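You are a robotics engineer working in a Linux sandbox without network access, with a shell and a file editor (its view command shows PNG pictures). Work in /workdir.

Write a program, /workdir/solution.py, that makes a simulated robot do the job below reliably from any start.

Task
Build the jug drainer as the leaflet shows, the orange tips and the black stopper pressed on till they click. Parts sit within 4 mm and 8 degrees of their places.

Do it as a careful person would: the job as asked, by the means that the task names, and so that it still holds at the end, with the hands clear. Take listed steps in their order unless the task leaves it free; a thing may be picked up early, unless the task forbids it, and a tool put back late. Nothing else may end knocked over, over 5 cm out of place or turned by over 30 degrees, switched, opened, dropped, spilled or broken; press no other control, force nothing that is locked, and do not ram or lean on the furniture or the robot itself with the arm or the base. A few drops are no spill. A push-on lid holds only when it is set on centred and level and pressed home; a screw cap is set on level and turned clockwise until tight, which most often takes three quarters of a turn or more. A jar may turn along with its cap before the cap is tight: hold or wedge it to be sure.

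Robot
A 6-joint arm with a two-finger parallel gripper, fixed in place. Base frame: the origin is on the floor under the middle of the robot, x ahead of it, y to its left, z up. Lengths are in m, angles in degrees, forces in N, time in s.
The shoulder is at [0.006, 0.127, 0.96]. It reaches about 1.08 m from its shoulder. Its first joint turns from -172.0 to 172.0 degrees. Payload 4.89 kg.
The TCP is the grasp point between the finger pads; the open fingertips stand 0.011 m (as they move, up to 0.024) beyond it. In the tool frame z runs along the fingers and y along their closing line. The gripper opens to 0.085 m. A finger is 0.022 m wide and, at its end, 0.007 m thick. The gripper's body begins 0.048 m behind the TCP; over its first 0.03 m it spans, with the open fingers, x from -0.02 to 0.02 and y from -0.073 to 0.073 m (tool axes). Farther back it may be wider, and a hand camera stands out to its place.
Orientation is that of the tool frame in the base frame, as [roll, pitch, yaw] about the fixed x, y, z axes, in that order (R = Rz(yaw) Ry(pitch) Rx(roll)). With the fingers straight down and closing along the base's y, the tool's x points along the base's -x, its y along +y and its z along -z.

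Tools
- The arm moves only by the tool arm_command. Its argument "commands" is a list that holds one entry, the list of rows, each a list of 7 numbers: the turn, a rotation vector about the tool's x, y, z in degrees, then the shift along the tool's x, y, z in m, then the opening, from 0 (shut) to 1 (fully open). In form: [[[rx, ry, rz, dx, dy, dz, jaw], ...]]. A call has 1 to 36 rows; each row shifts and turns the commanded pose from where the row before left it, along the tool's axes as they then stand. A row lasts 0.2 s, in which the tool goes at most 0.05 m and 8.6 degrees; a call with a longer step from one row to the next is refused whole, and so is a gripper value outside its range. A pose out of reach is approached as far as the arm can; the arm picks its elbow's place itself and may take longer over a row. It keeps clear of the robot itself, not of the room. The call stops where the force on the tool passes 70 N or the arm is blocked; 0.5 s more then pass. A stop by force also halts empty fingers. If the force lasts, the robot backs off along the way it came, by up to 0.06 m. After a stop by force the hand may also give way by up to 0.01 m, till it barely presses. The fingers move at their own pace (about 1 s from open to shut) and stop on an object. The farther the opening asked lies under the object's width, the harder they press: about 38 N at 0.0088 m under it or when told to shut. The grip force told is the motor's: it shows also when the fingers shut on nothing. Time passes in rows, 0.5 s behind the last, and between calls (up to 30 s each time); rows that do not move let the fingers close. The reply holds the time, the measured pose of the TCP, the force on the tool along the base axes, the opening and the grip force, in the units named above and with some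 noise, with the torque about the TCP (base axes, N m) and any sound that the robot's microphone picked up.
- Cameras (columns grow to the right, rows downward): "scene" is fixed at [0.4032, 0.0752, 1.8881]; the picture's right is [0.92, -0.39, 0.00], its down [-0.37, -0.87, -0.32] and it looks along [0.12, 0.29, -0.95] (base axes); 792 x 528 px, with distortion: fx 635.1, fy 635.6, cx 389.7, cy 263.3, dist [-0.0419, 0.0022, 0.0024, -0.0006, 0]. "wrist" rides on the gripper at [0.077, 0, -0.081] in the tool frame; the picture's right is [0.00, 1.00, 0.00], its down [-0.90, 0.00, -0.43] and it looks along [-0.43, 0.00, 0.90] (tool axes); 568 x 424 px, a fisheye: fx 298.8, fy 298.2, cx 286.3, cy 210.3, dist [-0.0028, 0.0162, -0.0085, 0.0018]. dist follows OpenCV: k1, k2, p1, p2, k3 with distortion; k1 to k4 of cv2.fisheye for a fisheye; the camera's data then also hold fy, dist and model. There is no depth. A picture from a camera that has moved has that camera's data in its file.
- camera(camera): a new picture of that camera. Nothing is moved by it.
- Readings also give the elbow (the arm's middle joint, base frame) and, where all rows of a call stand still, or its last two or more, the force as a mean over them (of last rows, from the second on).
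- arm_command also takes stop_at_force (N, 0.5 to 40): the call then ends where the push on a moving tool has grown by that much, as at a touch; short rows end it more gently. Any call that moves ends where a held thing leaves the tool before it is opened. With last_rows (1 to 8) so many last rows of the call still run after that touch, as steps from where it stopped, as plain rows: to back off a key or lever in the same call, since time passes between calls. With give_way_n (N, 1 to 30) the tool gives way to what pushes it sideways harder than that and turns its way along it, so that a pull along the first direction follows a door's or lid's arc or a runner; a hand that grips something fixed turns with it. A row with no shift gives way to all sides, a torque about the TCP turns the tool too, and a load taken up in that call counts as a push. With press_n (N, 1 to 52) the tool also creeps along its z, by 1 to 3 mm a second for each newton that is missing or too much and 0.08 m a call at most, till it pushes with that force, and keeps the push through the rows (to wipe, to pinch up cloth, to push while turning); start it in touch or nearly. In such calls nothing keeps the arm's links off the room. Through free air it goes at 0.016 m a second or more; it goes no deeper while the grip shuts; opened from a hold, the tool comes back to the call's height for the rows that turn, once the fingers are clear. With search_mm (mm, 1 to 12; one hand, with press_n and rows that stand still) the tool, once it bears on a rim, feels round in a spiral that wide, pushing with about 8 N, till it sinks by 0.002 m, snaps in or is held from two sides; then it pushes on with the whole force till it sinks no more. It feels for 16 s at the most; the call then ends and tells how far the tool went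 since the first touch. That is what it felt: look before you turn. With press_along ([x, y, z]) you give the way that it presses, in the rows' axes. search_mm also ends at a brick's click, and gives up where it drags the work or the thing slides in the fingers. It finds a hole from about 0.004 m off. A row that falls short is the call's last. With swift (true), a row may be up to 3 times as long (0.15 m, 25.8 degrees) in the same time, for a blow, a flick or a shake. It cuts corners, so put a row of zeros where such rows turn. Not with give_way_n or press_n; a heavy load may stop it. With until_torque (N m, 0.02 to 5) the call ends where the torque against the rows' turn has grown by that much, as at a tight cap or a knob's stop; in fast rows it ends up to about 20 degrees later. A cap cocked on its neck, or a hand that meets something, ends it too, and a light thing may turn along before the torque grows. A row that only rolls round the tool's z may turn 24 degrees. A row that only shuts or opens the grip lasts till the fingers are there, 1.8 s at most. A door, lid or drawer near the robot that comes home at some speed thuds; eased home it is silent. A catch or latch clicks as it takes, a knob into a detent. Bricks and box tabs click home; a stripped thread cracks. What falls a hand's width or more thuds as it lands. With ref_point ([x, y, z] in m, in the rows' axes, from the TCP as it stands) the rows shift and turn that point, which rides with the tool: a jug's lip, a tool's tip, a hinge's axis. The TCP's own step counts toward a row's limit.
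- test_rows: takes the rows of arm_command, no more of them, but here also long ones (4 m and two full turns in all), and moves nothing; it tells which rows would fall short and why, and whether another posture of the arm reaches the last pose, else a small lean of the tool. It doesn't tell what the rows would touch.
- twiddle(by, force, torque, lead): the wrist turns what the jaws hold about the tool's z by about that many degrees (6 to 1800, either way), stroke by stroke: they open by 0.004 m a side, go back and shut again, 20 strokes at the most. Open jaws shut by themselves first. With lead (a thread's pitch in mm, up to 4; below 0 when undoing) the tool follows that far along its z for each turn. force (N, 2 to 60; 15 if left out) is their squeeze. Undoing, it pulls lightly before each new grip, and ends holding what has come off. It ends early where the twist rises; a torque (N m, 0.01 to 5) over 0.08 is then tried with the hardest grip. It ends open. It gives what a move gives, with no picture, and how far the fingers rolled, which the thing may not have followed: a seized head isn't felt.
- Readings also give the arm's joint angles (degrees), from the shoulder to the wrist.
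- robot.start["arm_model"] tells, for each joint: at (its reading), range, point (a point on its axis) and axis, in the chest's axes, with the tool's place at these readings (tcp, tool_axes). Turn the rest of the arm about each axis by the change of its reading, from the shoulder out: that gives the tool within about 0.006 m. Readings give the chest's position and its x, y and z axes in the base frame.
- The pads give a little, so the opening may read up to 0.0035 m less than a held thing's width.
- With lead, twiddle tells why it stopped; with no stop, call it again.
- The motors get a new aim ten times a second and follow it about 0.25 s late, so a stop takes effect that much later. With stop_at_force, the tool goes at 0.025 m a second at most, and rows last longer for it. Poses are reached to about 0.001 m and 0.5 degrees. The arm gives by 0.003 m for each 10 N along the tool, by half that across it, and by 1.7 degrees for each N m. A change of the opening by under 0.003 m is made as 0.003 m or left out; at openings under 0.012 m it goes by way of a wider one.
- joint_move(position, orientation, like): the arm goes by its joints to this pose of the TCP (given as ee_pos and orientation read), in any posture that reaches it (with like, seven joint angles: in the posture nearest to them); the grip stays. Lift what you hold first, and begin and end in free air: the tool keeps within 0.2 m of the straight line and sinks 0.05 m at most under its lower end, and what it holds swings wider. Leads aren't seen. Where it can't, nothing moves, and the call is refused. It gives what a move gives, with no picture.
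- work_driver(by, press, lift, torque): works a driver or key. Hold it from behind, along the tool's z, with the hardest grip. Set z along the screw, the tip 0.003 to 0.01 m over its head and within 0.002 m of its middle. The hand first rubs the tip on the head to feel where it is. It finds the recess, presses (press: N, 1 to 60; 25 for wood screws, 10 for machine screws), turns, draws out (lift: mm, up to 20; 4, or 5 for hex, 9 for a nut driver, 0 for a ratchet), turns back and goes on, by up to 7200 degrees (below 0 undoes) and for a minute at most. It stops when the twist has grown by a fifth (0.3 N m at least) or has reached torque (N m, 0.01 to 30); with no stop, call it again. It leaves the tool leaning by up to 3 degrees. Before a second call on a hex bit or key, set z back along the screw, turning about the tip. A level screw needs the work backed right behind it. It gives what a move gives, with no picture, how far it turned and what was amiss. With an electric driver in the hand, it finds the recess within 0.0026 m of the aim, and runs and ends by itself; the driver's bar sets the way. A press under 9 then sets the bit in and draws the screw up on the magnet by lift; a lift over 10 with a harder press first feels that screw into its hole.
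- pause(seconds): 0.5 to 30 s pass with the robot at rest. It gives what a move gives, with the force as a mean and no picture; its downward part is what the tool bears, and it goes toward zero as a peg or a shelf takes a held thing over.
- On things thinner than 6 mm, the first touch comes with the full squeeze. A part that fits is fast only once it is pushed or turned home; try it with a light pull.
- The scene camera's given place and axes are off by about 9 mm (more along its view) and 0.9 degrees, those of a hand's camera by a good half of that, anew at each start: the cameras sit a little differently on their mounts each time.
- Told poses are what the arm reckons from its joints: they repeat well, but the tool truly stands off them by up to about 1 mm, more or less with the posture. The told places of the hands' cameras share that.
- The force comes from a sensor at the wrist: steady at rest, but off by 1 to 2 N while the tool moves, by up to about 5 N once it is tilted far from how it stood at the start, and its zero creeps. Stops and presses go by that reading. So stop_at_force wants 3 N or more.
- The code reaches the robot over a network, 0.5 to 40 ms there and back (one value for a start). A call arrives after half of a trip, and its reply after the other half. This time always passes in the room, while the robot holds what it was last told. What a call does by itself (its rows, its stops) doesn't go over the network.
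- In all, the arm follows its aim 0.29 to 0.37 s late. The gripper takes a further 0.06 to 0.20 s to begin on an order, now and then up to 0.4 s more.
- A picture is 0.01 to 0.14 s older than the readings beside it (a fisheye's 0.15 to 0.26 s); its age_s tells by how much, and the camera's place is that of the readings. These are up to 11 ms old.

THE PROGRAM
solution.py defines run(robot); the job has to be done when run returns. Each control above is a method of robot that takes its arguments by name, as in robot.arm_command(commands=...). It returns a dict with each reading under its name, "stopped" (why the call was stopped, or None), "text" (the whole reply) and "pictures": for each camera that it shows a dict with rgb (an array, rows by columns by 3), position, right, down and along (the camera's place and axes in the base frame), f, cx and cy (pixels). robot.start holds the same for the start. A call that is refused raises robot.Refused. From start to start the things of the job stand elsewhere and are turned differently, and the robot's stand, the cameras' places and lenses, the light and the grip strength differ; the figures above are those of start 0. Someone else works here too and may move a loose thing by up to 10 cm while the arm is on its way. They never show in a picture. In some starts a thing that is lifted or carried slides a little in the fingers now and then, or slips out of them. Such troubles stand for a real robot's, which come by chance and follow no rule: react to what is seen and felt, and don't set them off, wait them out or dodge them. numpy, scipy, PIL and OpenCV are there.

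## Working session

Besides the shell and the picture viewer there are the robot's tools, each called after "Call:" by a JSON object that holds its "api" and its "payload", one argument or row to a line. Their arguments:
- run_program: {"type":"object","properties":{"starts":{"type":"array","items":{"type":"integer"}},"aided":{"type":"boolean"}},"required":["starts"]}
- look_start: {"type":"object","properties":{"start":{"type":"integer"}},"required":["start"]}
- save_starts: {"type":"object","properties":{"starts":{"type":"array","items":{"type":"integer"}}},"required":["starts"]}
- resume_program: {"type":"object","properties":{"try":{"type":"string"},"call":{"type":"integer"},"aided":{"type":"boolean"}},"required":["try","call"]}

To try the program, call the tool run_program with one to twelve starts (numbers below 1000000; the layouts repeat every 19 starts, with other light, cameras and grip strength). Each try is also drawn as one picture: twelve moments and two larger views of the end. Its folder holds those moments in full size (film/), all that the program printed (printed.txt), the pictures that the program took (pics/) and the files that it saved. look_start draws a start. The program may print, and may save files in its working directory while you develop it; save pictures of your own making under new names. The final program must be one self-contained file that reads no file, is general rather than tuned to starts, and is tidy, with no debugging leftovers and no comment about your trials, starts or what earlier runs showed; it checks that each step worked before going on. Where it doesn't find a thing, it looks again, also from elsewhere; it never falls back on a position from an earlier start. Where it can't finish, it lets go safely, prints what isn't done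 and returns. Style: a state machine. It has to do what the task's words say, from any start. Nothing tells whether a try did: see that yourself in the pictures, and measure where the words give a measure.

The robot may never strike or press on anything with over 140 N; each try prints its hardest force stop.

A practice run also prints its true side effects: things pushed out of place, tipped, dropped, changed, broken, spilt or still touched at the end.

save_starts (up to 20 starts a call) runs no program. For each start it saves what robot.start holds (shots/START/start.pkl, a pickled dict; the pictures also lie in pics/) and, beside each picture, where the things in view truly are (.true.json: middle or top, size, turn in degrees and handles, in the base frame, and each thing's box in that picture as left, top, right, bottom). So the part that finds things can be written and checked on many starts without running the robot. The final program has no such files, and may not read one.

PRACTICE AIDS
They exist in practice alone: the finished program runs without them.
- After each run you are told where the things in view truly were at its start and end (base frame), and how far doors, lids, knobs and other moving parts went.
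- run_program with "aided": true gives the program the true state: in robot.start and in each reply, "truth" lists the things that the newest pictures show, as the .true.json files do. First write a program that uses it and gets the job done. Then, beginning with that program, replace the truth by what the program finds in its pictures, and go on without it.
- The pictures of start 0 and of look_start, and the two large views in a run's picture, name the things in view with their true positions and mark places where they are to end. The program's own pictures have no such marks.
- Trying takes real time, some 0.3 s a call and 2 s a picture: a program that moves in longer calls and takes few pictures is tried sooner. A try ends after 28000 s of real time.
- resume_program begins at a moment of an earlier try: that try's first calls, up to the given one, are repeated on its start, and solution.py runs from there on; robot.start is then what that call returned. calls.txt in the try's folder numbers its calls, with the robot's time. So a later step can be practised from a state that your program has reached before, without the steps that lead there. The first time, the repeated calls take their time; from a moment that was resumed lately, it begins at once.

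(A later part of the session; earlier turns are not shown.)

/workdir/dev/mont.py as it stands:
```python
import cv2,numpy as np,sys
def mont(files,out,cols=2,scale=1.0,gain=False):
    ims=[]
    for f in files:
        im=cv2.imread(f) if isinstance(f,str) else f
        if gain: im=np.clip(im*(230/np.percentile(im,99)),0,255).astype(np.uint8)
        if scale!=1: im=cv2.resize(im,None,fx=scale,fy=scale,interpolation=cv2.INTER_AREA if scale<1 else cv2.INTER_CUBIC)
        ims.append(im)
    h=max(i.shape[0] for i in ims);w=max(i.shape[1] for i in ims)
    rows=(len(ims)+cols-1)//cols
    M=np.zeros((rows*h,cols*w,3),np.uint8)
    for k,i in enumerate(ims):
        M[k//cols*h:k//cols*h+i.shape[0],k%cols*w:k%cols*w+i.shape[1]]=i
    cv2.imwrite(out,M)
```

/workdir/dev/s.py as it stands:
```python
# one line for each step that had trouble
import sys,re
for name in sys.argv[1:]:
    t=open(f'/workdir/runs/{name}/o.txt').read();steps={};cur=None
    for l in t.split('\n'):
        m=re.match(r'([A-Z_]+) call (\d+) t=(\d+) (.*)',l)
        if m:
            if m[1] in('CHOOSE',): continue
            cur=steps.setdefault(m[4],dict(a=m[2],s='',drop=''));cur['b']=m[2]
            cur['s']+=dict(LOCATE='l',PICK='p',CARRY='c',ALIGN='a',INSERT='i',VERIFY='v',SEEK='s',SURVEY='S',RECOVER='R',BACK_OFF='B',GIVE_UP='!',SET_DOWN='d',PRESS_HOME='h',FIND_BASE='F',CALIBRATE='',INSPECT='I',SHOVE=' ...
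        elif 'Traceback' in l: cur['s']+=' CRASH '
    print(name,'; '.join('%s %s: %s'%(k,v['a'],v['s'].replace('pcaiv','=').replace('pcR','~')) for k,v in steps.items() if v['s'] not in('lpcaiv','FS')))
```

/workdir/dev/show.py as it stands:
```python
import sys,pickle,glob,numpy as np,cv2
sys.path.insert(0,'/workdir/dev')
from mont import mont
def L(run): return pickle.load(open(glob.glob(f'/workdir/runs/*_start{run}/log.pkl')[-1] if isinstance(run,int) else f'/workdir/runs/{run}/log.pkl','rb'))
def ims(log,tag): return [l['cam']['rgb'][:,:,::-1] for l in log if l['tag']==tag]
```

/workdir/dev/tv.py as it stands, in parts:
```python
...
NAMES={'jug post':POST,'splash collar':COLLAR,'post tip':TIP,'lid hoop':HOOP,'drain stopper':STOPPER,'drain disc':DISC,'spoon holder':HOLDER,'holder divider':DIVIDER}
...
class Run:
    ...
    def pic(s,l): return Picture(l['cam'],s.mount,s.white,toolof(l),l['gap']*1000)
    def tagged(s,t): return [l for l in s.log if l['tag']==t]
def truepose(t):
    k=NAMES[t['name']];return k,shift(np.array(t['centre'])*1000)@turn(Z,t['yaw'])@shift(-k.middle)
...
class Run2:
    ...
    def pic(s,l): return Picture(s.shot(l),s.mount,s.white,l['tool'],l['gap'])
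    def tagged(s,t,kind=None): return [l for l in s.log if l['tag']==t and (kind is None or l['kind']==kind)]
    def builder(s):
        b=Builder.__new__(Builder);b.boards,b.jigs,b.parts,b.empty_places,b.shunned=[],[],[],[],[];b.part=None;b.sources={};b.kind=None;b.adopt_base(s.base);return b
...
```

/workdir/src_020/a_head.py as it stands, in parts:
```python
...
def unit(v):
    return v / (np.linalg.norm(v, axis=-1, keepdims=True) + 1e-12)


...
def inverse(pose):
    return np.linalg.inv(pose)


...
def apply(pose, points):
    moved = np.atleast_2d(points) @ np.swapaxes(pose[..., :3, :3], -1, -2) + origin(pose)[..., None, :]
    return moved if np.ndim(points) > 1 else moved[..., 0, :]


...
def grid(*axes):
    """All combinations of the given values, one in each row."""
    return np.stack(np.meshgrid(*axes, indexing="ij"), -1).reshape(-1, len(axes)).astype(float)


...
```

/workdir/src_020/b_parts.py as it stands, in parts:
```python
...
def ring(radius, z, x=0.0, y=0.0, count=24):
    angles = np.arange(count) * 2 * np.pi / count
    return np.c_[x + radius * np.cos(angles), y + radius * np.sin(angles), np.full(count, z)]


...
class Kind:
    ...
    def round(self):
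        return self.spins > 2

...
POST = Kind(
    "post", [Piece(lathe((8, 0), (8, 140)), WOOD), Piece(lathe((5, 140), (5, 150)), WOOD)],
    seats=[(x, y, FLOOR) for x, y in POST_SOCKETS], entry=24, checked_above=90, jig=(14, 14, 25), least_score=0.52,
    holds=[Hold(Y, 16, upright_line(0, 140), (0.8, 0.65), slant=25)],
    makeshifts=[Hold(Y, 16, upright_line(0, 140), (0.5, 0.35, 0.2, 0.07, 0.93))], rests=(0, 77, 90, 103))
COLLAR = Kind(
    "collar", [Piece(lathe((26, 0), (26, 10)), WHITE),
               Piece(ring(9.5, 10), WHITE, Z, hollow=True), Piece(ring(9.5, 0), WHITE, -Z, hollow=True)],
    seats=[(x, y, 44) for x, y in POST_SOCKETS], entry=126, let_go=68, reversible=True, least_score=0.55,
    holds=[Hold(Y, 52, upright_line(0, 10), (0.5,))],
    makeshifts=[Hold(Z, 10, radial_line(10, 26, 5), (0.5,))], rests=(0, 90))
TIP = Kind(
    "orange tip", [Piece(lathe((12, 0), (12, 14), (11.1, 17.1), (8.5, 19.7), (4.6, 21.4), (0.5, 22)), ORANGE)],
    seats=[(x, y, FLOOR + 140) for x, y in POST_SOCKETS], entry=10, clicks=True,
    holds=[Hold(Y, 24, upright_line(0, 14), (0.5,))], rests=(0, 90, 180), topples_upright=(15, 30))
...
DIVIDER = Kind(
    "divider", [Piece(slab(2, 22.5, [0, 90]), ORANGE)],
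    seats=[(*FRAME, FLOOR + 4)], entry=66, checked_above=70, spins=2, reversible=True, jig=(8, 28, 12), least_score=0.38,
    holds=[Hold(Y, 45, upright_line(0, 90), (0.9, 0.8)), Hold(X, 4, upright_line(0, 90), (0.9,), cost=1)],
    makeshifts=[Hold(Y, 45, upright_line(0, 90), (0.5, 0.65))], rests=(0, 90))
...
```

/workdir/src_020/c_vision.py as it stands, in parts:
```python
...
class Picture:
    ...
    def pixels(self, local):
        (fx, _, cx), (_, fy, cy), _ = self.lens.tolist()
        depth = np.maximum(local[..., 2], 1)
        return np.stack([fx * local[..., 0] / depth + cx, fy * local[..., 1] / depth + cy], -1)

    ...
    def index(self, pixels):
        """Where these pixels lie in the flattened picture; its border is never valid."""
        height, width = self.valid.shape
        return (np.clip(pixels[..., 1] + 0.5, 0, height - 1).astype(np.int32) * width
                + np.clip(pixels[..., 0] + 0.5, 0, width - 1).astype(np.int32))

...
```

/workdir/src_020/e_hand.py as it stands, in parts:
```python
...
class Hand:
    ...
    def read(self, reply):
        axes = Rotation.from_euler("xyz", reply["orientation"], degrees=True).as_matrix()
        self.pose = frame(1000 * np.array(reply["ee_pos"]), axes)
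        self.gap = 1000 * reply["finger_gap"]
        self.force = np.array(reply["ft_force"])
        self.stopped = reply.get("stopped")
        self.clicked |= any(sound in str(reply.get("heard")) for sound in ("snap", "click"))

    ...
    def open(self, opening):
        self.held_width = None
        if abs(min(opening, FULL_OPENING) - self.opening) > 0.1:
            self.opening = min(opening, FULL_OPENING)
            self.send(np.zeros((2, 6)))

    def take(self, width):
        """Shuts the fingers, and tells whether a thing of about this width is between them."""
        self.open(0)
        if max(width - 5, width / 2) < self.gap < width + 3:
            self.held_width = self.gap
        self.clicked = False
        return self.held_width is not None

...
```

Call:
{"api": "run_program", "payload": {
  "starts": [47,48,49,50,51,52,53],
  "aided": true
}}

```text
start 47: the program ran to its end; ended at 1455 s after 739 calls; force stops 0; side effects: none; picture: runs/020_start47/film.png
truly, at the start (base frame, m): jug drainer base middle [0.502, 0.573, 0.732], turned -45.0 degrees; jug post middle [0.215, 0.912, 0.794], turned -137.0 degrees; splash collar middle [0.164, 0.864, 0.724], turned -137.0 degrees; lid hoop middle [0.692, 0.253, 0.764], turned 138.0 degrees; jug post middle [0.274, 0.85, 0.794], turned -137.0 degrees; splash collar middle [0.223, 0.802, 0.724], turned -137.0 degrees; lid hoop middle [0.647, 0.293, 0.764], turned 138.0 degrees; jug post middle [0.333, 0.787, 0.794], turned -137.0 degrees; splash collar middle [0.282, 0.739, 0.724], turned -137.0 degrees; lid hoop middle [0.603, 0.333, 0.764], turned 138.0 degrees; drain disc middle [0.937, 0.192, 0.723], turned -165.0 degrees; spoon holder middle [0.683,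 0.404, 0.754], turned 48.0 degrees; holder divider middle [0.75, 0.343, 0.764], turned 138.0 degrees; post tip middle [0.11, 0.814, 0.73], turned -137.0 degrees; post tip middle [0.169, 0.751, 0.73], turned -137.0 degrees; post tip middle [0.228, 0.688, 0.73], turned -137.0 degrees
truly, at the end (base frame, m): jug drainer base middle [0.502, 0.573, 0.732], turned -45.0 degrees; jug post middle [0.45, 0.688, 0.805], turned -145.0 degrees; splash collar middle [0.451, 0.688, 0.759], turned -137.0 degrees; lid hoop middle [0.407, 0.592, 0.775], turned 135.0 degrees; jug post middle [0.534, 0.604, 0.805], turned -140.0 degrees; splash collar middle [0.533, 0.604, 0.759], turned -151.0 degrees; lid hoop middle [0.383, 0.616, 0.776], turned 135.0 degrees; jug post middle [0.617, 0.521, 0.805], turned -151.0 degrees; splash collar middle [0.617, 0.521, 0.759], turned -151.0 degrees; lid hoop middle [0.354, 0.644, 0.775], turned 135.0 degrees; drain disc middle [0.937, 0.192, 0.723], turned -165.0 degrees; spoon holder middle [0.683, 0.404, 0.754], turned 48.0 degrees; holder divider middle [0.75, 0.343, 0.764], turned 138.0 degrees; post tip middle [0.45, 0.688, 0.881], turned -136.0 degrees; post tip middle [0.534, 0.604, 0.881], turned -132.0 degrees; post tip middle [0.617, 0.521, 0.881], turned -146.0 degrees
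Not done: drain disc 1, spoon holder 1, divider 1

start 48: the program ran to its end; ended at 380 s after 188 calls; force stops 3, the hardest at 72 N; side effects: none; picture: runs/020_start48/film.png
truly, at the start (base frame, m): jug drainer base middle [0.531, 0.38, 0.732], turned -43.0 degrees; jug post middle [0.262, 0.724, 0.794], turned -130.0 degrees; splash collar middle [0.217, 0.67, 0.724], turned -130.0 degrees; lid hoop middle [0.735, 0.085, 0.764], turned 135.0 degrees; jug post middle [0.328, 0.669, 0.794], turned -130.0 degrees; splash collar middle [0.283, 0.615, 0.724], turned -130.0 degrees; lid hoop middle [0.693, 0.127, 0.764], turned 135.0 degrees; jug post middle [0.394, 0.614, 0.794], turned -130.0 degrees; splash collar middle [0.349, 0.56, 0.724], turned -130.0 degrees; lid hoop middle [0.651, 0.17, 0.764], turned 135.0 degrees; drain disc middle [0.763, 0.046, 0.732], turned -37.0 degrees; spoon holder middle [0.734, 0.236, 0.754], turned 45.0 degrees; holder divider middle [0.798, 0.172, 0.764], turned 135.0 degrees; post tip middle [0.17, 0.614, 0.73], turned -130.0 degrees; post tip middle [0.236, 0.558, 0.73], turned -130.0 degrees; post tip middle [0.302, 0.503, 0.73], turned -130.0 degrees
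truly, at the end (base frame, m): jug drainer base middle [0.533, 0.377, 0.732], turned -44.0 degrees; jug post middle [0.323, 0.73, 0.794], turned -139.0 degrees; splash collar middle [0.348, 0.626, 0.724], turned -131.0 degrees; lid hoop middle [0.735, 0.085, 0.764], turned 135.0 degrees; jug post middle [0.385, 0.67, 0.794], turned -127.0 degrees; splash collar middle [0.38, 0.587, 0.724], turned -139.0 degrees; lid hoop middle [0.693, 0.127, 0.764], turned 135.0 degrees; jug post middle [0.447, 0.611, 0.794], turned -122.0 degrees; splash collar middle [0.406, 0.543, 0.724], turned -139.0 degrees; lid hoop middle [0.651, 0.17, 0.764], turned 135.0 degrees; drain disc middle [0.763, 0.046, 0.732], turned -37.0 degrees; spoon holder middle [0.734, 0.236, 0.754], turned 45.0 degrees; holder divider middle [0.798, 0.172, 0.764], turned 135.0 degrees; post tip middle [0.197, 0.646, 0.731], turned -137.0 degrees; post tip middle [0.291, 0.562, 0.73], turned -134.0 degrees; post tip middle [0.348, 0.505, 0.73], turned -134.0 degrees
Not done: post 1, post 2, post 3, collar 1, collar 2, collar 3, orange tip 1, orange tip 2, orange tip 3, hoop 1, hoop 2, hoop 3, stopper 1, drain disc 1, spoon holder 1, divider 1

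start 49: the program ran to its end; ended at 1604 s after 836 calls; force stops 0; side effects: none; picture: runs/020_start49/film.png
truly, at the start (base frame, m): jug drainer base middle [0.432, 0.446, 0.732], turned -48.0 degrees; jug post middle [0.179, 0.797, 0.794], turned -140.0 degrees; splash collar middle [0.125, 0.752, 0.724], turned -140.0 degrees; lid hoop middle [0.647, 0.154, 0.764], turned 137.0 degrees; jug post middle [0.234, 0.731, 0.794], turned -140.0 degrees; splash collar middle [0.18, 0.686, 0.724], turned -140.0 degrees; lid hoop middle [0.603, 0.195, 0.764], turned 137.0 degrees; jug post middle [0.289, 0.665, 0.794], turned -140.0 degrees; splash collar middle [0.236, 0.62, 0.724], turned -140.0 degrees; lid hoop middle [0.56, 0.236, 0.764], turned 137.0 degrees; drain disc middle [0.834, 0.059, 0.723], turned 157.0 degrees; spoon holder middle [0.641, 0.305, 0.754], turned 47.0 degrees; holder divider middle [0.707, 0.243, 0.764], turned 137.0 degrees; post tip middle [0.068, 0.704, 0.73], turned -140.0 degrees; post tip middle [0.124, 0.638, 0.73], turned -140.0 degrees; post tip middle [0.179, 0.572, 0.73], turned -140.0 degrees
truly, at the end (base frame, m): jug drainer base middle [0.432, 0.446, 0.732], turned -47.0 degrees; jug post middle [0.385, 0.563, 0.805], turned 146.0 degrees; splash collar middle [0.385, 0.563, 0.759], turned -140.0 degrees; lid hoop middle [0.337, 0.469, 0.775], turned 132.0 degrees; jug post middle [0.465, 0.476, 0.805], turned -151.0 degrees; splash collar middle [0.465, 0.477, 0.759], turned -142.0 degrees; lid hoop middle [0.312, 0.497, 0.775], turned 132.0 degrees; jug post middle [0.544, 0.389, 0.805], turned -148.0 degrees; splash collar middle [0.544, 0.389, 0.759], turned -149.0 degrees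; lid hoop middle [0.287, 0.524, 0.775], turned 133.0 degrees; drain disc middle [0.834, 0.059, 0.723], turned 157.0 degrees; spoon holder middle [0.641, 0.305, 0.754], turned 47.0 degrees; holder divider middle [0.707, 0.243, 0.764], turned 137.0 degrees; post tip middle [0.385, 0.563, 0.881], turned 161.0 degrees; post tip middle [0.465, 0.476, 0.881], turned -150.0 degrees; post tip middle [0.544, 0.389, 0.881], turned -179.0 degrees
Not done: drain disc 1, spoon holder 1, divider 1

start 50: the program ran to its end; ended at 2195 s after 1199 calls; force stops 0; side effects: none; picture: runs/020_start50/film.png
truly, at the start (base frame, m): jug drainer base middle [0.569, 0.49, 0.732], turned -44.0 degrees; jug post middle [0.301, 0.838, 0.794], turned -136.0 degrees; splash collar middle [0.25, 0.79, 0.724], turned -136.0 degrees; lid hoop middle [0.771, 0.191, 0.764], turned 135.0 degrees; jug post middle [0.36, 0.776, 0.794], turned -136.0 degrees; splash collar middle [0.31, 0.728, 0.724], turned -136.0 degrees; lid hoop middle [0.728, 0.233, 0.764], turned 135.0 degrees; jug post middle [0.42, 0.714, 0.794], turned -136.0 degrees; splash collar middle [0.369, 0.666, 0.724], turned -136.0 degrees; lid hoop middle [0.686, 0.276, 0.764], turned 135.0 degrees; drain disc middle [0.942, 0.176, 0.727], turned 162.0 degrees; spoon holder middle [0.769, 0.342, 0.754], turned 45.0 degrees; holder divider middle [0.833, 0.278, 0.764], turned 135.0 degrees; post tip middle [0.197, 0.739, 0.73], turned -136.0 degrees; post tip middle [0.256, 0.677, 0.73], turned -136.0 degrees; post tip middle [0.315, 0.614, 0.73], turned -136.0 degrees
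truly, at the end (base frame, m): jug drainer base middle [0.569, 0.49, 0.732], turned -44.0 degrees; jug post middle [0.515, 0.604, 0.805], turned -147.0 degrees; splash collar middle [0.515, 0.605, 0.759], turned -149.0 degrees; lid hoop middle [0.473, 0.507, 0.775], turned 136.0 degrees; jug post middle [0.6, 0.522, 0.805], turned -153.0 degrees; splash collar middle [0.601, 0.522, 0.759], turned -142.0 degrees; lid hoop middle [0.447, 0.532, 0.775], turned 136.0 degrees; jug post middle [0.686, 0.441, 0.805], turned 168.0 degrees; splash collar middle [0.686, 0.442, 0.759], turned -151.0 degrees; lid hoop middle [0.42, 0.558, 0.775], turned 135.0 degrees; drain disc middle [0.524, 0.459, 0.743], turned -91.0 degrees; spoon holder middle [0.587, 0.398, 0.765], turned 136.0 degrees; holder divider middle [0.822, 0.202, 0.721], turned -95.0 degrees; post tip middle [0.515, 0.604, 0.881], turned -146.0 degrees; post tip middle [0.6, 0.522, 0.881], turned -140.0 degrees; post tip middle [0.686, 0.441, 0.881], turned -136.0 degrees
Not done: divider 1

start 51: the program ran to its end; ended at 1905 s after 980 calls; force stops 0; side effects: none; picture: runs/020_start51/film.png
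truly, at the start (base frame, m): jug drainer base middle [0.502, 0.431, 0.732], turned -45.0 degrees; jug post middle [0.228, 0.775, 0.794], turned -142.0 degrees; splash collar middle [0.173, 0.732, 0.724], turned -142.0 degrees; lid hoop middle [0.7, 0.12, 0.764], turned 135.0 degrees; jug post middle [0.281, 0.708, 0.794], turned -142.0 degrees; splash collar middle [0.226, 0.664, 0.724], turned -142.0 degrees; lid hoop middle [0.658, 0.163, 0.764], turned 135.0 degrees; jug post middle [0.335, 0.64, 0.794], turned -142.0 degrees; splash collar middle [0.28, 0.597, 0.724], turned -142.0 degrees; lid hoop middle [0.615, 0.205, 0.764], turned 135.0 degrees; drain disc middle [0.717, -0.012, 0.723], turned -107.0 degrees; spoon holder middle [0.699, 0.272, 0.754], turned 45.0 degrees; holder divider middle [0.763, 0.208, 0.764], turned 135.0 degrees; post tip middle [0.115, 0.686, 0.73], turned -142.0 degrees; post tip middle [0.168, 0.619, 0.73], turned -142.0 degrees; post tip middle [0.222, 0.551, 0.73], turned -142.0 degrees
truly, at the end (base frame, m): jug drainer base middle [0.501, 0.431, 0.732], turned -45.0 degrees; jug post middle [0.449, 0.546, 0.805], turned -144.0 degrees; splash collar middle [0.45, 0.546, 0.759], turned -141.0 degrees; lid hoop middle [0.406, 0.449, 0.775], turned 136.0 degrees; jug post middle [0.533, 0.463, 0.805], turned -149.0 degrees; splash collar middle [0.533, 0.463, 0.759], turned -151.0 degrees; lid hoop middle [0.382, 0.473, 0.775], turned 135.0 degrees; jug post middle [0.617, 0.38, 0.805], turned -143.0 degrees; splash collar middle [0.618, 0.38, 0.759], turned -155.0 degrees; lid hoop middle [0.351, 0.504, 0.775], turned 135.0 degrees; drain disc middle [0.455, 0.401, 0.743], turned -102.0 degrees; spoon holder middle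 [0.557, 0.401, 0.762], turned -163.0 degrees; holder divider middle [0.763, 0.208, 0.764], turned 135.0 degrees; post tip middle [0.449, 0.546, 0.881], turned -154.0 degrees; post tip middle [0.533, 0.463, 0.881], turned -153.0 degrees; post tip middle [0.617, 0.38, 0.881], turned -144.0 degrees
Not done: spoon holder 1, divider 1

start 52: the program ran to its end; ended at 2397 s after 1241 calls; force stops 0; side effects: jd divider on the floor; picture: runs/020_start52/film.png
truly, at the start (base frame, m): jug drainer base middle [0.467, 0.454, 0.732], turned -47.0 degrees; jug post middle [0.187, 0.806, 0.794], turned -134.0 degrees; splash collar middle [0.138, 0.755, 0.724], turned -134.0 degrees; lid hoop middle [0.665, 0.156, 0.764], turned 135.0 degrees; jug post middle [0.248, 0.746, 0.794], turned -134.0 degrees; splash collar middle [0.2, 0.696, 0.724], turned -134.0 degrees; lid hoop middle [0.622, 0.198, 0.764], turned 135.0 degrees; jug post middle [0.31, 0.686, 0.794], turned -134.0 degrees; splash collar middle [0.261, 0.636, 0.724], turned -134.0 degrees; lid hoop middle [0.58, 0.241, 0.764], turned 135.0 degrees; drain disc middle [0.687, 0.038, 0.728], turned 101.0 degrees; spoon holder middle [0.663, 0.307, 0.754], turned 45.0 degrees; holder divider middle [0.727, 0.243, 0.764], turned 135.0 degrees; post tip middle [0.086, 0.702, 0.73], turned -134.0 degrees; post tip middle [0.148, 0.642, 0.73], turned -134.0 degrees; post tip middle [0.21, 0.583, 0.73], turned -134.0 degrees
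truly, at the end (base frame, m): jug drainer base middle [0.467, 0.454, 0.732], turned -47.0 degrees; jug post middle [0.421, 0.572, 0.805], turned -139.0 degrees; splash collar middle [0.421, 0.571, 0.759], turned -136.0 degrees; lid hoop middle [0.373, 0.478, 0.775], turned 133.0 degrees; jug post middle [0.5, 0.485, 0.805], turned -122.0 degrees; splash collar middle [0.501, 0.485, 0.759], turned -137.0 degrees; lid hoop middle [0.348, 0.505, 0.775], turned 132.0 degrees; jug post middle [0.58, 0.398, 0.805], turned -138.0 degrees; splash collar middle [0.58, 0.398, 0.759], turned -140.0 degrees; lid hoop middle [0.333, 0.531, 0.77], turned -47.0 degrees; drain disc middle [0.42, 0.426, 0.743], turned 87.0 degrees; spoon holder middle [0.479, 0.362, 0.765], turned 132.0 degrees; holder divider middle [0.666, -0.044, 0.002], turned -116.0 degrees; post tip middle [0.421, 0.572, 0.881], turned -145.0 degrees; post tip middle [0.5, 0.485, 0.881], turned -143.0 degrees; post tip middle [0.58, 0.398, 0.881], turned -144.0 degrees
Not done: hoop 1, divider 1

start 53: the program ran to its end; ended at 1298 s after 715 calls; force stops 0; side effects: none; picture: runs/020_start53/film.png
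truly, at the start (base frame, m): jug drainer base middle [0.335, 0.478, 0.732], turned -40.0 degrees; jug post middle [0.072, 0.868, 0.794], turned -134.0 degrees; splash collar middle [0.023, 0.818, 0.724], turned -134.0 degrees; lid hoop middle [0.559, 0.191, 0.764], turned 135.0 degrees; jug post middle [0.134, 0.808, 0.794], turned -134.0 degrees; splash collar middle [0.085, 0.758, 0.724], turned -134.0 degrees; lid hoop middle [0.516, 0.233, 0.764], turned 135.0 degrees; jug post middle [0.195, 0.747, 0.794], turned -134.0 degrees; splash collar middle [0.146, 0.697, 0.724], turned -134.0 degrees; lid hoop middle [0.474, 0.276, 0.764], turned 135.0 degrees; drain disc middle [0.627, 0.196, 0.732], turned -51.0 degrees; spoon holder middle [0.557, 0.342, 0.754], turned 45.0 degrees; holder divider middle [0.621, 0.278, 0.764], turned 135.0 degrees; post tip middle [-0.028, 0.765, 0.73], turned -134.0 degrees; post tip middle [0.033, 0.705, 0.73], turned -134.0 degrees; post tip middle [0.094, 0.645, 0.73], turned -134.0 degrees
truly, at the end (base frame, m): jug drainer base middle [0.335, 0.478, 0.732], turned -40.0 degrees; jug post middle [0.274, 0.588, 0.805], turned -142.0 degrees; splash collar middle [0.274, 0.589, 0.759], turned -139.0 degrees; lid hoop middle [0.238, 0.489, 0.775], turned 140.0 degrees; jug post middle [0.364, 0.512, 0.805], turned -148.0 degrees; splash collar middle [0.364, 0.512, 0.759], turned -146.0 degrees; lid hoop middle [0.21, 0.512, 0.775], turned 140.0 degrees; jug post middle [0.454, 0.436, 0.805], turned -142.0 degrees; splash collar middle [0.454, 0.436, 0.759], turned -142.0 degrees; lid hoop middle [0.182, 0.537, 0.775], turned 140.0 degrees; drain disc middle [0.291, 0.444, 0.743], turned -38.0 degrees; spoon holder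 middle [0.358, 0.387, 0.765], turned 141.0 degrees; holder divider middle [0.358, 0.387, 0.779], turned 141.0 degrees; post tip middle [0.274, 0.588, 0.881], turned -150.0 degrees; post tip middle [0.364, 0.512, 0.881], turned -135.0 degrees; post tip middle [0.454, 0.436, 0.881], turned -136.0 degrees
The jug drainer is built.
```

```bash
cd /workdir && export OMP_NUM_THREADS=1 OPENBLAS_NUM_THREADS=1 && python dev/s.py 020_start47 020_start48 020_start49 020_start50 020_start51 020_start52 020_start53; cat dev/v.py dev/p.py
```

```text
020_start47 post 0 36: lpcaiaiv; post 1 67: lpcaiaiv; drain disc 0 414: lpIlpIlpIlpIlpIlpNBIlpNIlpBIlpNBIlpNBIlpIlpNBIlpNBIlpNBIlpNB!
020_start48 post 0 36: SSlBIlBIlBIlslslslslsls!
020_start49 post 2 92: l~sl=I; orange tip 0 239: lplsl=I; orange tip 2 325: lpcaRsl=I; hoop 1 417: lpcaiaiv; drain disc 0 503: lpBIBBIlpNslslpIlpBIlpNIlpIlpIlpIlpIlpBIlpIlpIlpIlpI!
020_start50 post 0 36: l~sl=I; post 1 98: l~slpdl=I; collar 0 218: l~sl=I; hoop 0 432: l~slpdlpRsl~slplsl=I; hoop 2 612: l~slpdl~sl=IlpcaiaivIlslpdl=I; drain disc 0 862: l~slvI; divider 0 929: l~slpNslslslslslslslslslpNIlpIlpNslslslslslsS!
020_start51 hoop 0 299: lpcaiaivlv; hoop 1 332: lpcaiaivIlpdlpcaiaiaivIlplplplplplplplplpIlpdlpcaiaivI; stopper 0 634: l~slh; spoon holder 0 695: l~slpNslslslslsSlsSlpNslplslslslslplslplplp!
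020_start52 post 1 63: l~sl=I; orange tip 0 236: l~sl=I; orange tip 1 304: l~sl=I; hoop 0 390: l=lvlpcaiaivIlpcaiaiaidIlpcaiaiaidIl=IlsSlslslsSlslplslplpIlpIlslslpBIlpIlpIlslpI!; hoop 1 417: l~slpdl=I; drain disc 0 550: l~slpRsl~slpcaiaivI; spoon holder 0 662: l~slvI; divider 0 714: lpcaRslpI
020_start53 collar 1 143: l~sl=I; hoop 2 376: l~sl~slpIlslpdlpcaiaivIlpIlpcaiaivI; spoon holder 0 641: l~slvI; divider 0 680: l=I
import sys,re,glob
run=sys.argv[1];lo=int(sys.argv[2]) if len(sys.argv)>2 else 0;hi=int(sys.argv[3]) if len(sys.argv)>3 else 99999
f=glob.glob(f'/workdir/runs/*{run}/o.txt');f.sort();t=open(f[-1]).read()
t=re.sub(r"'press_along': \[.*?\],? ?","",t);t=re.sub(r"stopped in row \d+: ","",t);t=re.sub(r"; the commanded pose[^'\"]*","",t)
for a,b in(("the force on the tool changed by as much as was asked","F"),("{'stop_at_force': ","{"),("'the tool went since the first touch'","went"),("'stopped': ",""),("it sank and bears again, or is held from two sides","sank"),("'press_n': ","P"),("'search_mm': ","S"),("'heard': ",""),(" seat None",""),(" true tilt","/")): t=t.replace(a,b)
t=t.replace("{\"F's line, as far along as the tool got\"}","F");t=re.sub(r"(\n     .*)+",lambda m:' ..'+m[0].split('\n')[-1],t);t=re.sub(r"plan cost (\S+) final (.)\S+",r"c\1\2",t)
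t=re.sub(r"\n +> \d+ \{[45]\} F \[.*?\]",r"\n  F",t)
out='';call=0;last=''
for l in t.split('\n'):
    m=re.match(r'([A-Z_]+) call (\d+) t=(\d+) (.*)',l)
    if m:
        call=int(m[2])
        if not lo<=call<=hi: continue
        if m[1]=='CHOOSE': continue
        if m[1] in('LOCATE','SURVEY','INSPECT') or m[4]!=last: out+='\n'+m[4]+':'
        last=m[4];out+=' |'+m[1][:5]+m[2]
    elif lo<=call<=hi and 'lag' not in l and 'cpu' not in l: out+=' '+re.sub(r'\s+',' ',l).strip().replace('[ ','[')
ok=lambda l:re.fullmatch(r'[^|]*\|LOCAT[^|]*\|PICK[^|]*\|CARRY[^|]*\|ALIGN[^|]*\|INSER[^|>]*\|VERIF[^|]*seat \d',l)
print('\n'.join(l.split('|')[0]+'ok' if ok(l) and len(sys.argv)<5 else l for l in out.split('\n')).replace('ok\n','ok; '))
# show logged pictures: run call1 call2 ...
exec(open('/workdir/dev/tv.py').read())
r=Run2(sys.argv[1]);ims=[]
for c in sys.argv[2:]:
    l=[l for l in r.log if l['tag']!='state' and l['call']>=int(c)][0]
    im=r.shot(l)['rgb'][:,:,::-1].copy();cv2.putText(im,'%d %s'%(l['call'],l['tag']),(5,18),0,.6,(0,0,255),2);ims.append(cv2.resize(im,(568,424)))
while len(ims)%2: ims.append(ims[0]*0)
cv2.imwrite('/workdir/view/a.png',np.vstack([np.hstack(ims[i:i+2]) for i in range(0,len(ims),2)]))
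```

```bash
cd /workdir && cut -c1-220 runs/020_start48/o.txt | head -120
```

```text
FIND_BASE call 0 t=0  None
CALIBRATE call 7 t=10  None
   mount [ 0.4  0.1 -2.6] [-0.  -0.6  0.9] base [530.6 379.3 710.8]
SURVEY call 15 t=26  None
   lag [ 0.8 -0.9  0.5] 40.0
   lag [ 0.6 -1.3  0.6] 40.0
   lag [ 0.7 -1.   0.8] 40.0
   lag [ 1.  -1.   0.8] 40.0
     post False
     post False
     post False
     collar [-426.6   -7.5   15.8] tilt 12
     collar [-254.8    3.8   16.7] tilt 14
     collar [-340.9   -2.2   15.8] tilt 12
     orange tip [-250.7  -70.1   20.4] tilt 4
     orange tip [-337.   -76.5   19.5] tilt 1
     orange tip [-422.8  -81.1   19. ] tilt 5
     hoop [232.3 -69.   54.5] tilt 1
     hoop [289.3 -71.1  56.3] tilt 4
     hoop [352.1 -71.1  54.8] tilt 1
     stopper [ 525.2 -125.5    8.5] tilt 12
     drain disc [438.8 164.1  11. ] tilt 21
     spoon holder [247.9  37.5  40. ] tilt 2
     divider [341.1  38.1  49.3] tilt 8
   cpu 24
CHOOSE call 36 t=53  None
SURVEY call 36 t=53 post 0
   lag [ 1.  -0.8  0.8] 25.0
   lag [-0.5 -1.5 -0.1] 40.0
   lag [-0.2 -1.6  0.4] 40.0
   lag [ 0.2 -1.5  0.4] 40.0
   lag [ 0.6 -1.1  1.2] 40.0
   lag [ 1.  -1.6  0.8] 40.0
   lag [ 1.3 -0.9  1. ] 40.0
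   lag [ 0.4 -1.2  1.1] 40.0
   lag [ 0.8 -1.3  1.2] 40.0
     post False
     post False
     post False
   cpu 20
CHOOSE call 58 t=104 post 0
SURVEY call 58 t=104 post 0
   lag [ 0.8 -1.3  1.2] 25.0
   lag [-0.6 -1.6  0.1] 40.0
   lag [ 0.8 -1.1  0.3] 40.0
   lag [ 0.7 -1.6  0.2] 40.0
   lag [ 0.7 -1.4  0.2] 40.0
   lag [ 1.3 -0.9  0.2] 40.0
   lag [ 0.9 -1.3  0.3] 40.0
   lag [ 1.1 -0.9  0. ] 40.0
   lag [ 1.8 -0.9  0.2] 40.0
     post [-340.9   65.8   27.3] tilt 78
     post False
     post False
   cpu 19
CHOOSE call 80 t=151 post 0
LOCATE call 80 t=151 post 0
   lag [ 0.9 -1.7 -0.1] 40.0
   lag [-0.4 -2.1  0.2] 40.0
   > 85 {} {'stopped': 'stopped in row 14: the force on the tool passed its limit at 72 N (the readings are from after the stop); the commanded pose is now the measured one'} [-2.6, -2.2, 5.1] z 888.9
   EXC Blocked err [428.1 613.5 888.9] pictures = self.look_closely(part)
BACK_OFF call 85 t=183 post 0
INSPECT call 86 t=185 post 0
CHOOSE call 93 t=194 post 0
LOCATE call 93 t=194 post 0
   > 98 {} {'stopped': 'stopped in row 15: the force on the tool passed its limit at 70 N (the readings are from after the stop); the commanded pose is now the measured one'} [2.6, -0.6, 3.8] z 882.9
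   EXC Blocked err [441.8 610.5 882.9] pictures = self.look_closely(part)
BACK_OFF call 98 t=206 post 0
   lag [ 0.6 -0.6 -1.5] 10
INSPECT call 99 t=208 post 0
   lag [ 0.8 -0.6 -1.3] 25.0
   lag [ 2.  -1.3 -1.8] 40.0
   lag [-0.  -1.4 -0.5] 40.0
CHOOSE call 106 t=217 post 0
LOCATE call 106 t=217 post 0
   > 111 {} {'stopped': 'stopped in row 15: the force on the tool passed its limit at 70 N (the readings are from after the stop); the commanded pose is now the measured one'} [-0.9, -0.8, 6.6] z 884.4
   EXC Blocked err [445.1 608.7 884.4] pictures = self.look_closely(part)
BACK_OFF call 111 t=230 post 0
INSPECT call 112 t=232 post 0
   lag [ 1.  -0.3 -1.4] 40.0
CHOOSE call 119 t=241 post 0
LOCATE call 119 t=241 post 0
   lag [-1.6 -1.2  1. ] 40.0
   [-340.9   65.8   27.3] tilt 78 ERR [-45.4   0.  -55.9] true tilt 0 seat None
SEEK call 125 t=252 post 0
   lag [-1.2 -0.9 -0.3] 40.0
   lag [-1.1 -0.6  0.5] 40.0
   [-402.6  118.7   73.9] tilt 169 ERR [-0.1 14.  -9.2] true tilt 0 seat None
   cpu 12
CHOOSE call 132 t=262 post 0
LOCATE call 132 t=262 post 0
   lag [-0.5 -0.9  0.8] 40.0
   [-402.6  118.7   73.9] tilt 169 ERR [-0.1 14.  -9.2] true tilt 0 seat None
SEEK call 136 t=278 post 0
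   lag [-0.5 -0.9  0.8] 25.0
   lag [-1.2 -0.9  0.4] 40.0
   [-306.8  106.5   80.7] tilt 0 ERR [-1.6 -1.2 -2.5] true tilt 0 seat None
   cpu 4
CHOOSE call 143 t=287 post 0
LOCATE call 143 t=287 post 0
   [-306.8  106.5   80.7] tilt 0 ERR [-1.6 -1.2 -2.5] true tilt 0 seat None
SEEK call 147 t=296 post 0
   [-202.7  115.3   64.5] tilt 164 ERR [ 17.5  -8.1 -18.7] true tilt 0 seat None
   cpu 13
CHOOSE call 154 t=304 post 0
LOCATE call 154 t=304 post 0
   [-202.7  115.3   64.5] tilt 164 ERR [ 17.5  -8.1 -18.7] true tilt 0 seat None
SEEK call 158 t=322 post 0
   [-221.3  108.5   80.5] tilt 0 ERR [-0.6 -0.1 -2.6] true tilt 0 seat None
   cpu 3
CHOOSE call 165 t=331 post 0
LOCATE call 165 t=331 post 0
   [-221.3  108.5   80.5] tilt 0 ERR [-0.6 -0.1 -2.6] true tilt 0 seat None
SEEK call 169 t=339 post 0
   [-306.6  115.3   82.7] tilt 6 ERR [ 4.6  5.  -0.5] true tilt 0 seat None
   cpu 4
CHOOSE call 176 t=348 post 0
LOCATE call 176 t=348 post 0
   [-306.6  115.3   82.7] tilt 6 ERR [ 4.6  5.  -0.5] true tilt 0 seat None
SEEK call 180 t=356 post 0
```

```bash
cd /workdir && export OMP_NUM_THREADS=1 OPENBLAS_NUM_THREADS=1 && cat dev/tv.py && python dev/p.py 020_start48 17 19 21 23 144 146
```

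```text
import sys,pickle,glob,time
sys.path.insert(0,'/workdir/dev')
from mont import mont
from show import L
for f in sorted(glob.glob('/workdir/src/[a-x]_*.py')): exec(compile(open(f).read(),f,'exec'))
np.set_printoptions(precision=2,suppress=True,linewidth=200)
NAMES={'jug post':POST,'splash collar':COLLAR,'post tip':TIP,'lid hoop':HOOP,'drain stopper':STOPPER,'drain disc':DISC,'spoon holder':HOLDER,'holder divider':DIVIDER}
RUNS=['009_start%d'%k for k in(3,4,5,7,8,10,11,12,13,14,15,19)]+['008_start%d'%k for k in(1,2,9,18)]+['007_start6']
def toolof(l): return frame(l['p']*1000,l['R'])
class Run:
    def __init__(s,name):
        s.log=L(name);s.name=name;B,yaw=s.log[0]['base'];s.base=shift(B*1000)@turn(Z,yaw);k=s.log[0]['cal']
        s.mount=shift(k[:3])@turn(-k[3:6])
        s.white=np.median([Picture(l['cam'],s.mount,None,toolof(l),l['gap']*1000).white for l in s.log[1:5]],0)
    def pic(s,l): return Picture(l['cam'],s.mount,s.white,toolof(l),l['gap']*1000)
    def tagged(s,t): return [l for l in s.log if l['tag']==t]
def truepose(t):
    k=NAMES[t['name']];return k,shift(np.array(t['centre'])*1000)@turn(Z,t['yaw'])@shift(-k.middle)
def draw(p,items,box=60,scale=3,at=None):
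    im=np.clip(p.rgb[:,:,::-1]*215,0,255).astype(np.uint8);im[p.valid==0]=im[p.valid==0]//2+np.uint8([0,0,60])
    P=[p.project(apply(T,k.outline(origin(inverse(T)@p.camera),int(max(60,2*k.radius)))[0])) for k,T in items]
    o=np.zeros(2,int)
    if box:
        m=((P[0].min(0)+P[0].max(0))/2 if at is None else p.project(at)).astype(int);o=np.clip(m,box,np.array(im.shape[1::-1])-box)-box;im=im[o[1]:o[1]+2*box,o[0]:o[0]+2*box]
    im=cv2.resize(im,None,fx=scale,fy=scale,interpolation=cv2.INTER_CUBIC)
    for px in P:
        for q in (px-o+.5)*scale-.5:
            if abs(q).max()<5000: cv2.circle(im,(int(q[0]*16),int(q[1]*16)),12,(255,0,255),-1,cv2.LINE_AA,4)
    return im
class Run2:
    def __init__(s,name):
        s.log=L(name);s.name=name;l=[l for l in s.log if l['tag']=='survey'][0];s.mount=l['mount'];s.white=l['white'];s.base=l['base']
        s.truth0={}
    def shot(s,l): c=dict(l['cam']);c['rgb']=cv2.imdecode(c['png'],1);return c
    def pic(s,l): return Picture(s.shot(l),s.mount,s.white,l['tool'],l['gap'])
    def tagged(s,t,kind=None): return [l for l in s.log if l['tag']==t and (kind is None or l['kind']==kind)]
    def builder(s):
        b=Builder.__new__(Builder);b.boards,b.jigs,b.parts,b.empty_places,b.shunned=[],[],[],[],[];b.part=None;b.sources={};b.kind=None;b.adopt_base(s.base);return b
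KINDS={k.name:k for k in LEAFLET_ORDER}
def at(r,tag,call): return [l for l in r.log if l['tag']==tag and l['call']>call]
_h=open('/workdir/dev/y_dev.py').read();exec(_h[_h.index('def _snap'):_h.index('def _wrap')])
def upgrade(b,d):
    d=dict(d);d['plan']=d['plan'] and {'opening':d['plan']['width']+13,**d['plan']};src=d.pop('sources',{});d.setdefault('blocks',0);_restore(b,d)
    if b.part and (d['kind'],d['seat']) in src: b.part.source=src[d['kind'],d['seat']]
def state(r,name,call):
    l=[l for l in r.log if l['tag']=='state' and l['name']==name and l['call']>=call][0]
    b=Builder.__new__(Builder);b.hand=Hand.__new__(Hand);upgrade(b,l['snap']);b.first_pictures=r.first
    return b
Run2.first=cached_property(lambda s:[s.pic(l) for l in s.tagged('survey')[:10]]);Run2.first.__set_name__(Run2,'first')
```

View /workdir/view/a.png

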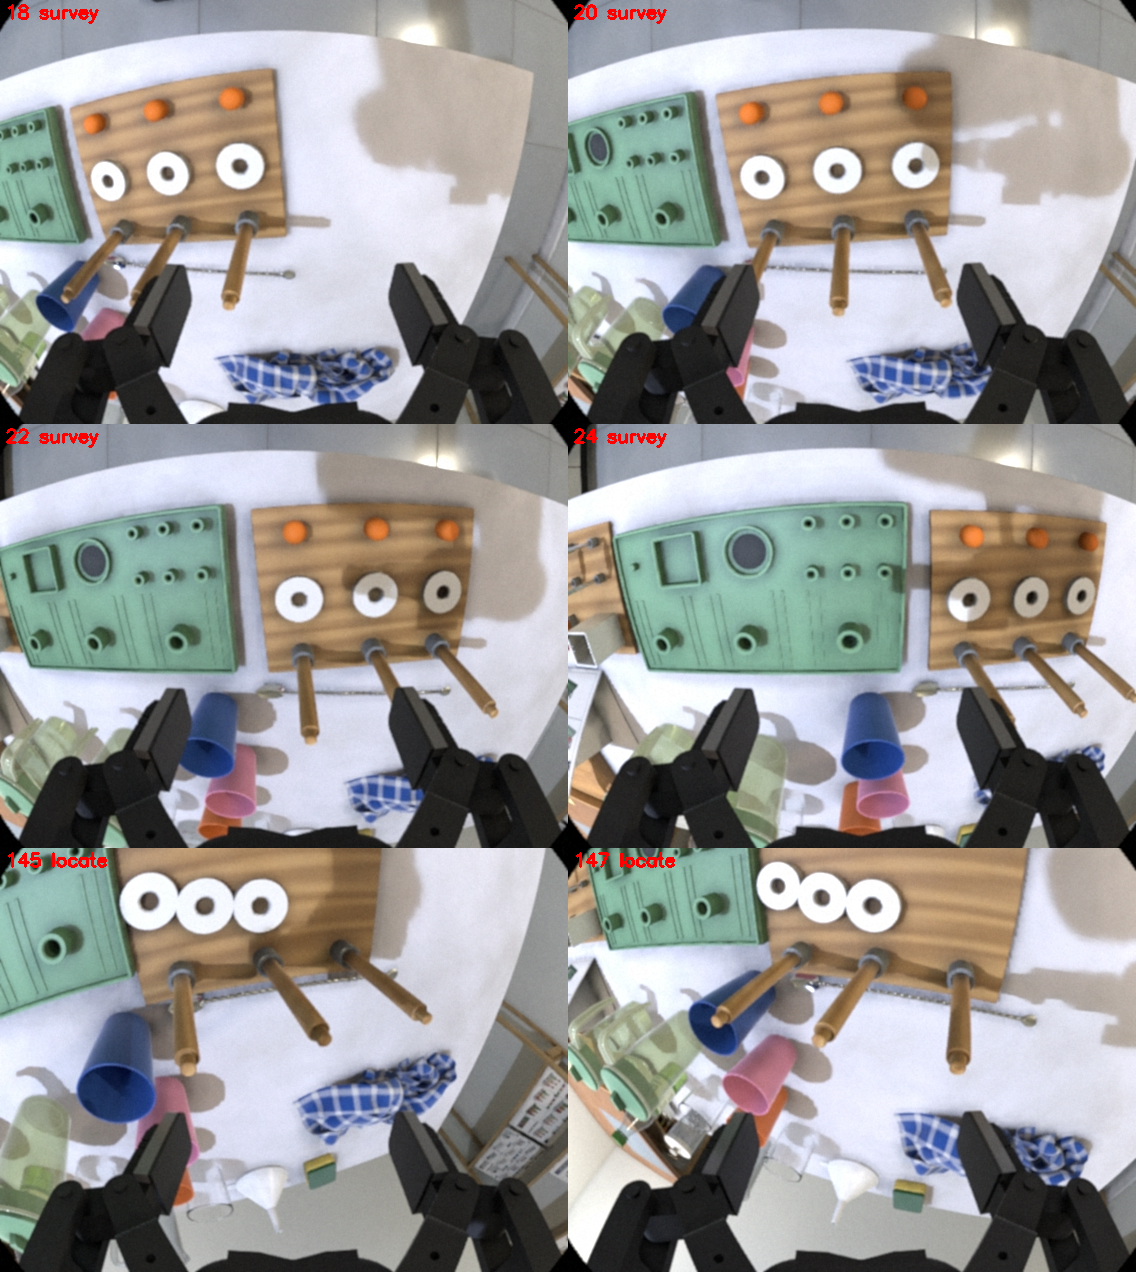

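```bash
cd /workdir && export OMP_NUM_THREADS=1 OPENBLAS_NUM_THREADS=1 && cat > dev/t23.py <<'E'
# colour statistics of the first survey per run
exec(open('/workdir/dev/tv.py').read())
import os
names=[os.path.basename(os.path.dirname(f)) for f in sorted(glob.glob('/workdir/runs/0[12]*/log.pkl')) if f.split('/')[3][:3]>='014']
out={}
for name in names:
    try: r=Run2(name)
    except Exception as e: continue
    ls=r.tagged('survey')[:10];S={}
    b=r.builder()
    for l in ls:
        p=r.pic(l);lg=cv2.GaussianBlur(p.logs,(0,0),.7);F=np.dstack([lg[...,0]-lg[...,1],lg[...,1]-lg[...,2],p.rgb.max(2)]).reshape(-1,3)
        def add(n,P):
            loc=apply(inverse(p.camera),P);i=p.index(p.pixels(loc));ok=(p.valid.take(i)>0)&(unit(loc)[:,2]>.75)
            S.setdefault(n,[]).append(F[i[ok]])
        add('green',apply(b.base,grid(np.arange(-160,160,10),[0,10,75],[20])))
        for t in l['truth']:
            k=NAMES.get(t['name'])
            if k is None or t['tilt']>5: continue
            k,T=truepose(t)
            if k is POST: add('post',apply(T,grid([-2,2],[-2,2],np.arange(50,135,10))))
            if k is TIP: add('tip',apply(T,ring(5,15)));add('board',apply(T,ring(30,0)))
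            if k is COLLAR: add('collar',apply(T,ring(18,10)))
            if k is DIVIDER: add('div',apply(T,grid([0],np.arange(-15,16,5),[40,60,80])))
    S={n:np.vstack(v) for n,v in S.items()};out[name]=S
    print(name[:3],name[9:],'w',r.white.round().astype(int),' '.join('%s %.2f %.2f %.1f|'%(n[:3],*np.median(S[n],0)) for n in('green','board','post','tip','div') if n in S and len(S[n])),flush=True)
pickle.dump(out,open('/tmp/col.pkl','wb'))
E
python dev/t23.py; ls shots | wc -l
```

```text
014 1 w [138 139 156] gre -0.26 0.21 0.6| boa 0.21 0.36 0.7| pos 0.25 0.44 0.5| tip 0.59 0.80 1.0| div 0.53 0.58 0.7|
014 11 w [145 144 157] gre -0.25 0.21 0.7| boa 0.22 0.35 0.7| pos 0.26 0.48 0.6| tip 0.60 0.80 1.0| div 0.53 0.57 0.7|
014 2 w [146 147 167] gre -0.25 0.21 0.7| boa 0.22 0.35 0.7| pos 0.25 0.43 0.5| tip 0.59 0.79 0.9| div 0.52 0.51 0.6|
014 4 w [169 171 192] gre -0.24 0.21 0.7| boa 0.20 0.33 0.7| pos 0.24 0.42 0.5| tip 0.56 0.75 0.9| div 0.51 0.52 0.6|
014 7 w [173 169 183] gre -0.25 0.21 0.6| boa 0.21 0.35 0.7| pos 0.24 0.45 0.5| tip 0.59 0.79 0.9| div 0.53 0.59 0.7|
014 8 w [149 153 179] gre -0.25 0.19 0.6| boa 0.22 0.32 0.7| pos 0.25 0.43 0.5| tip 0.60 0.75 0.8| div 0.53 0.52 0.6|
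015 20 w [145 152 174] gre -0.25 0.19 0.6| boa 0.20 0.31 0.6| pos 0.24 0.40 0.4| tip 0.57 0.75 0.8| div 0.49 0.47 0.5|
015 21 w [149 156 170] gre -0.25 0.20 0.7| boa 0.21 0.34 0.7| pos 0.24 0.43 0.5| tip 0.60 0.81 0.9| div 0.53 0.55 0.6|
015 23 w [126 121 126] gre -0.26 0.22 0.6| boa 0.21 0.37 0.7| pos 0.24 0.45 0.5| tip 0.58 0.83 0.9| div 0.55 0.67 0.7|
015 24 w [159 153 163] gre -0.26 0.19 0.6| boa 0.21 0.33 0.7| pos 0.24 0.45 0.5| tip 0.59 0.78 0.9| div 0.53 0.58 0.7|
015 25 w [129 131 142] gre -0.25 0.22 0.6| boa 0.22 0.37 0.7| pos 0.25 0.46 0.5| tip 0.59 0.81 0.9| div 0.54 0.63 0.7|
015 26 w [151 150 165] gre -0.24 0.20 0.6| boa 0.22 0.33 0.6| pos 0.24 0.41 0.5| tip 0.60 0.79 0.9| div 0.56 0.56 0.6|
015 27 w [142 138 144] gre -0.25 0.22 0.7| boa 0.23 0.38 0.7| pos 0.26 0.49 0.5| tip 0.61 0.86 0.9| div 0.55 0.66 0.7|
016 28 w [141 142 160] gre -0.25 0.21 0.6| boa 0.22 0.33 0.7| pos 0.26 0.45 0.5| tip 0.60 0.82 0.8| div 0.55 0.60 0.6|
016 30 w [151 142 149] gre -0.25 0.21 0.7| boa 0.21 0.35 0.7| pos 0.26 0.49 0.6| tip 0.59 0.83 1.0| div 0.53 0.58 0.7|
016 35 w [143 143 162] gre -0.25 0.21 0.7| boa 0.22 0.35 0.7| pos 0.26 0.46 0.5| tip 0.59 0.80 1.0| div 0.55 0.60 0.8|
016 38 w [130 128 135] gre -0.26 0.20 0.6| boa 0.22 0.35 0.7| pos 0.26 0.50 0.5| tip 0.61 0.85 0.9| div 0.54 0.58 0.6|
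017 40 w [171 175 197] gre -0.25 0.19 0.7| boa 0.20 0.33 0.7| pos 0.23 0.40 0.5| tip 0.58 0.76 0.9| div 0.52 0.51 0.6|
017 41 w [149 149 169] gre -0.25 0.21 0.7| boa 0.23 0.37 0.6| pos 0.24 0.43 0.5| tip 0.59 0.77 0.8| div 0.53 0.54 0.6|
017 42 w [135 135 148] gre -0.25 0.22 0.7| boa 0.21 0.36 0.7| pos 0.25 0.46 0.5| tip 0.59 0.81 1.0| div 0.54 0.57 0.6|
017 43 w [145 136 143] gre -0.24 0.22 0.6| boa 0.22 0.35 0.7| pos 0.27 0.48 0.5| tip 0.62 0.87 0.8| div 0.54 0.59 0.6|
017 44 w [142 144 162] gre -0.25 0.20 0.7| boa 0.22 0.35 0.6| pos 0.25 0.44 0.5| tip 0.60 0.79 0.9| div 0.52 0.52 0.6|
017 45 w [163 161 174] gre -0.24 0.21 0.7| boa 0.21 0.33 0.7| pos 0.25 0.44 0.5| tip 0.60 0.81 0.9| div 0.54 0.56 0.6|
017 46 w [153 152 164] gre -0.26 0.19 0.7| boa 0.22 0.34 0.7| pos 0.24 0.43 0.5| tip 0.59 0.77 0.9| div 0.53 0.56 0.6|
020 47 w [129 131 141] gre -0.27 0.20 0.6| boa 0.21 0.36 0.7| pos 0.26 0.47 0.5| tip 0.61 0.86 0.9| div 0.55 0.67 0.7|
020 48 w [246 250 255] gre -0.24 0.13 0.7| boa 0.20 0.24 0.7| pos 0.23 0.34 0.5| tip 0.54 0.65 1.0| div 0.51 0.46 0.7|
020 49 w [169 176 197] gre -0.24 0.20 0.7| boa 0.20 0.31 0.7| pos 0.23 0.40 0.5| tip 0.57 0.75 0.9| div 0.51 0.50 0.6|
020 50 w [179 177 193] gre -0.25 0.20 0.7| boa 0.20 0.32 0.7| pos 0.24 0.44 0.5| tip 0.57 0.76 0.9| div 0.50 0.49 0.6|
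020 51 w [150 159 181] gre -0.25 0.20 0.6| boa 0.21 0.33 0.6| pos 0.24 0.42 0.5| tip 0.60 0.79 0.6| div 0.54 0.57 0.6|
020 52 w [148 144 153] gre -0.25 0.21 0.7| boa 0.21 0.33 0.7| pos 0.25 0.45 0.5| tip 0.59 0.82 0.9| div 0.53 0.56 0.6|
020 53 w [147 148 168] gre -0.25 0.21 0.6| boa 0.24 0.39 0.6| pos 0.26 0.45 0.5| tip 0.61 0.79 0.8| div 0.54 0.54 0.6|
19
```

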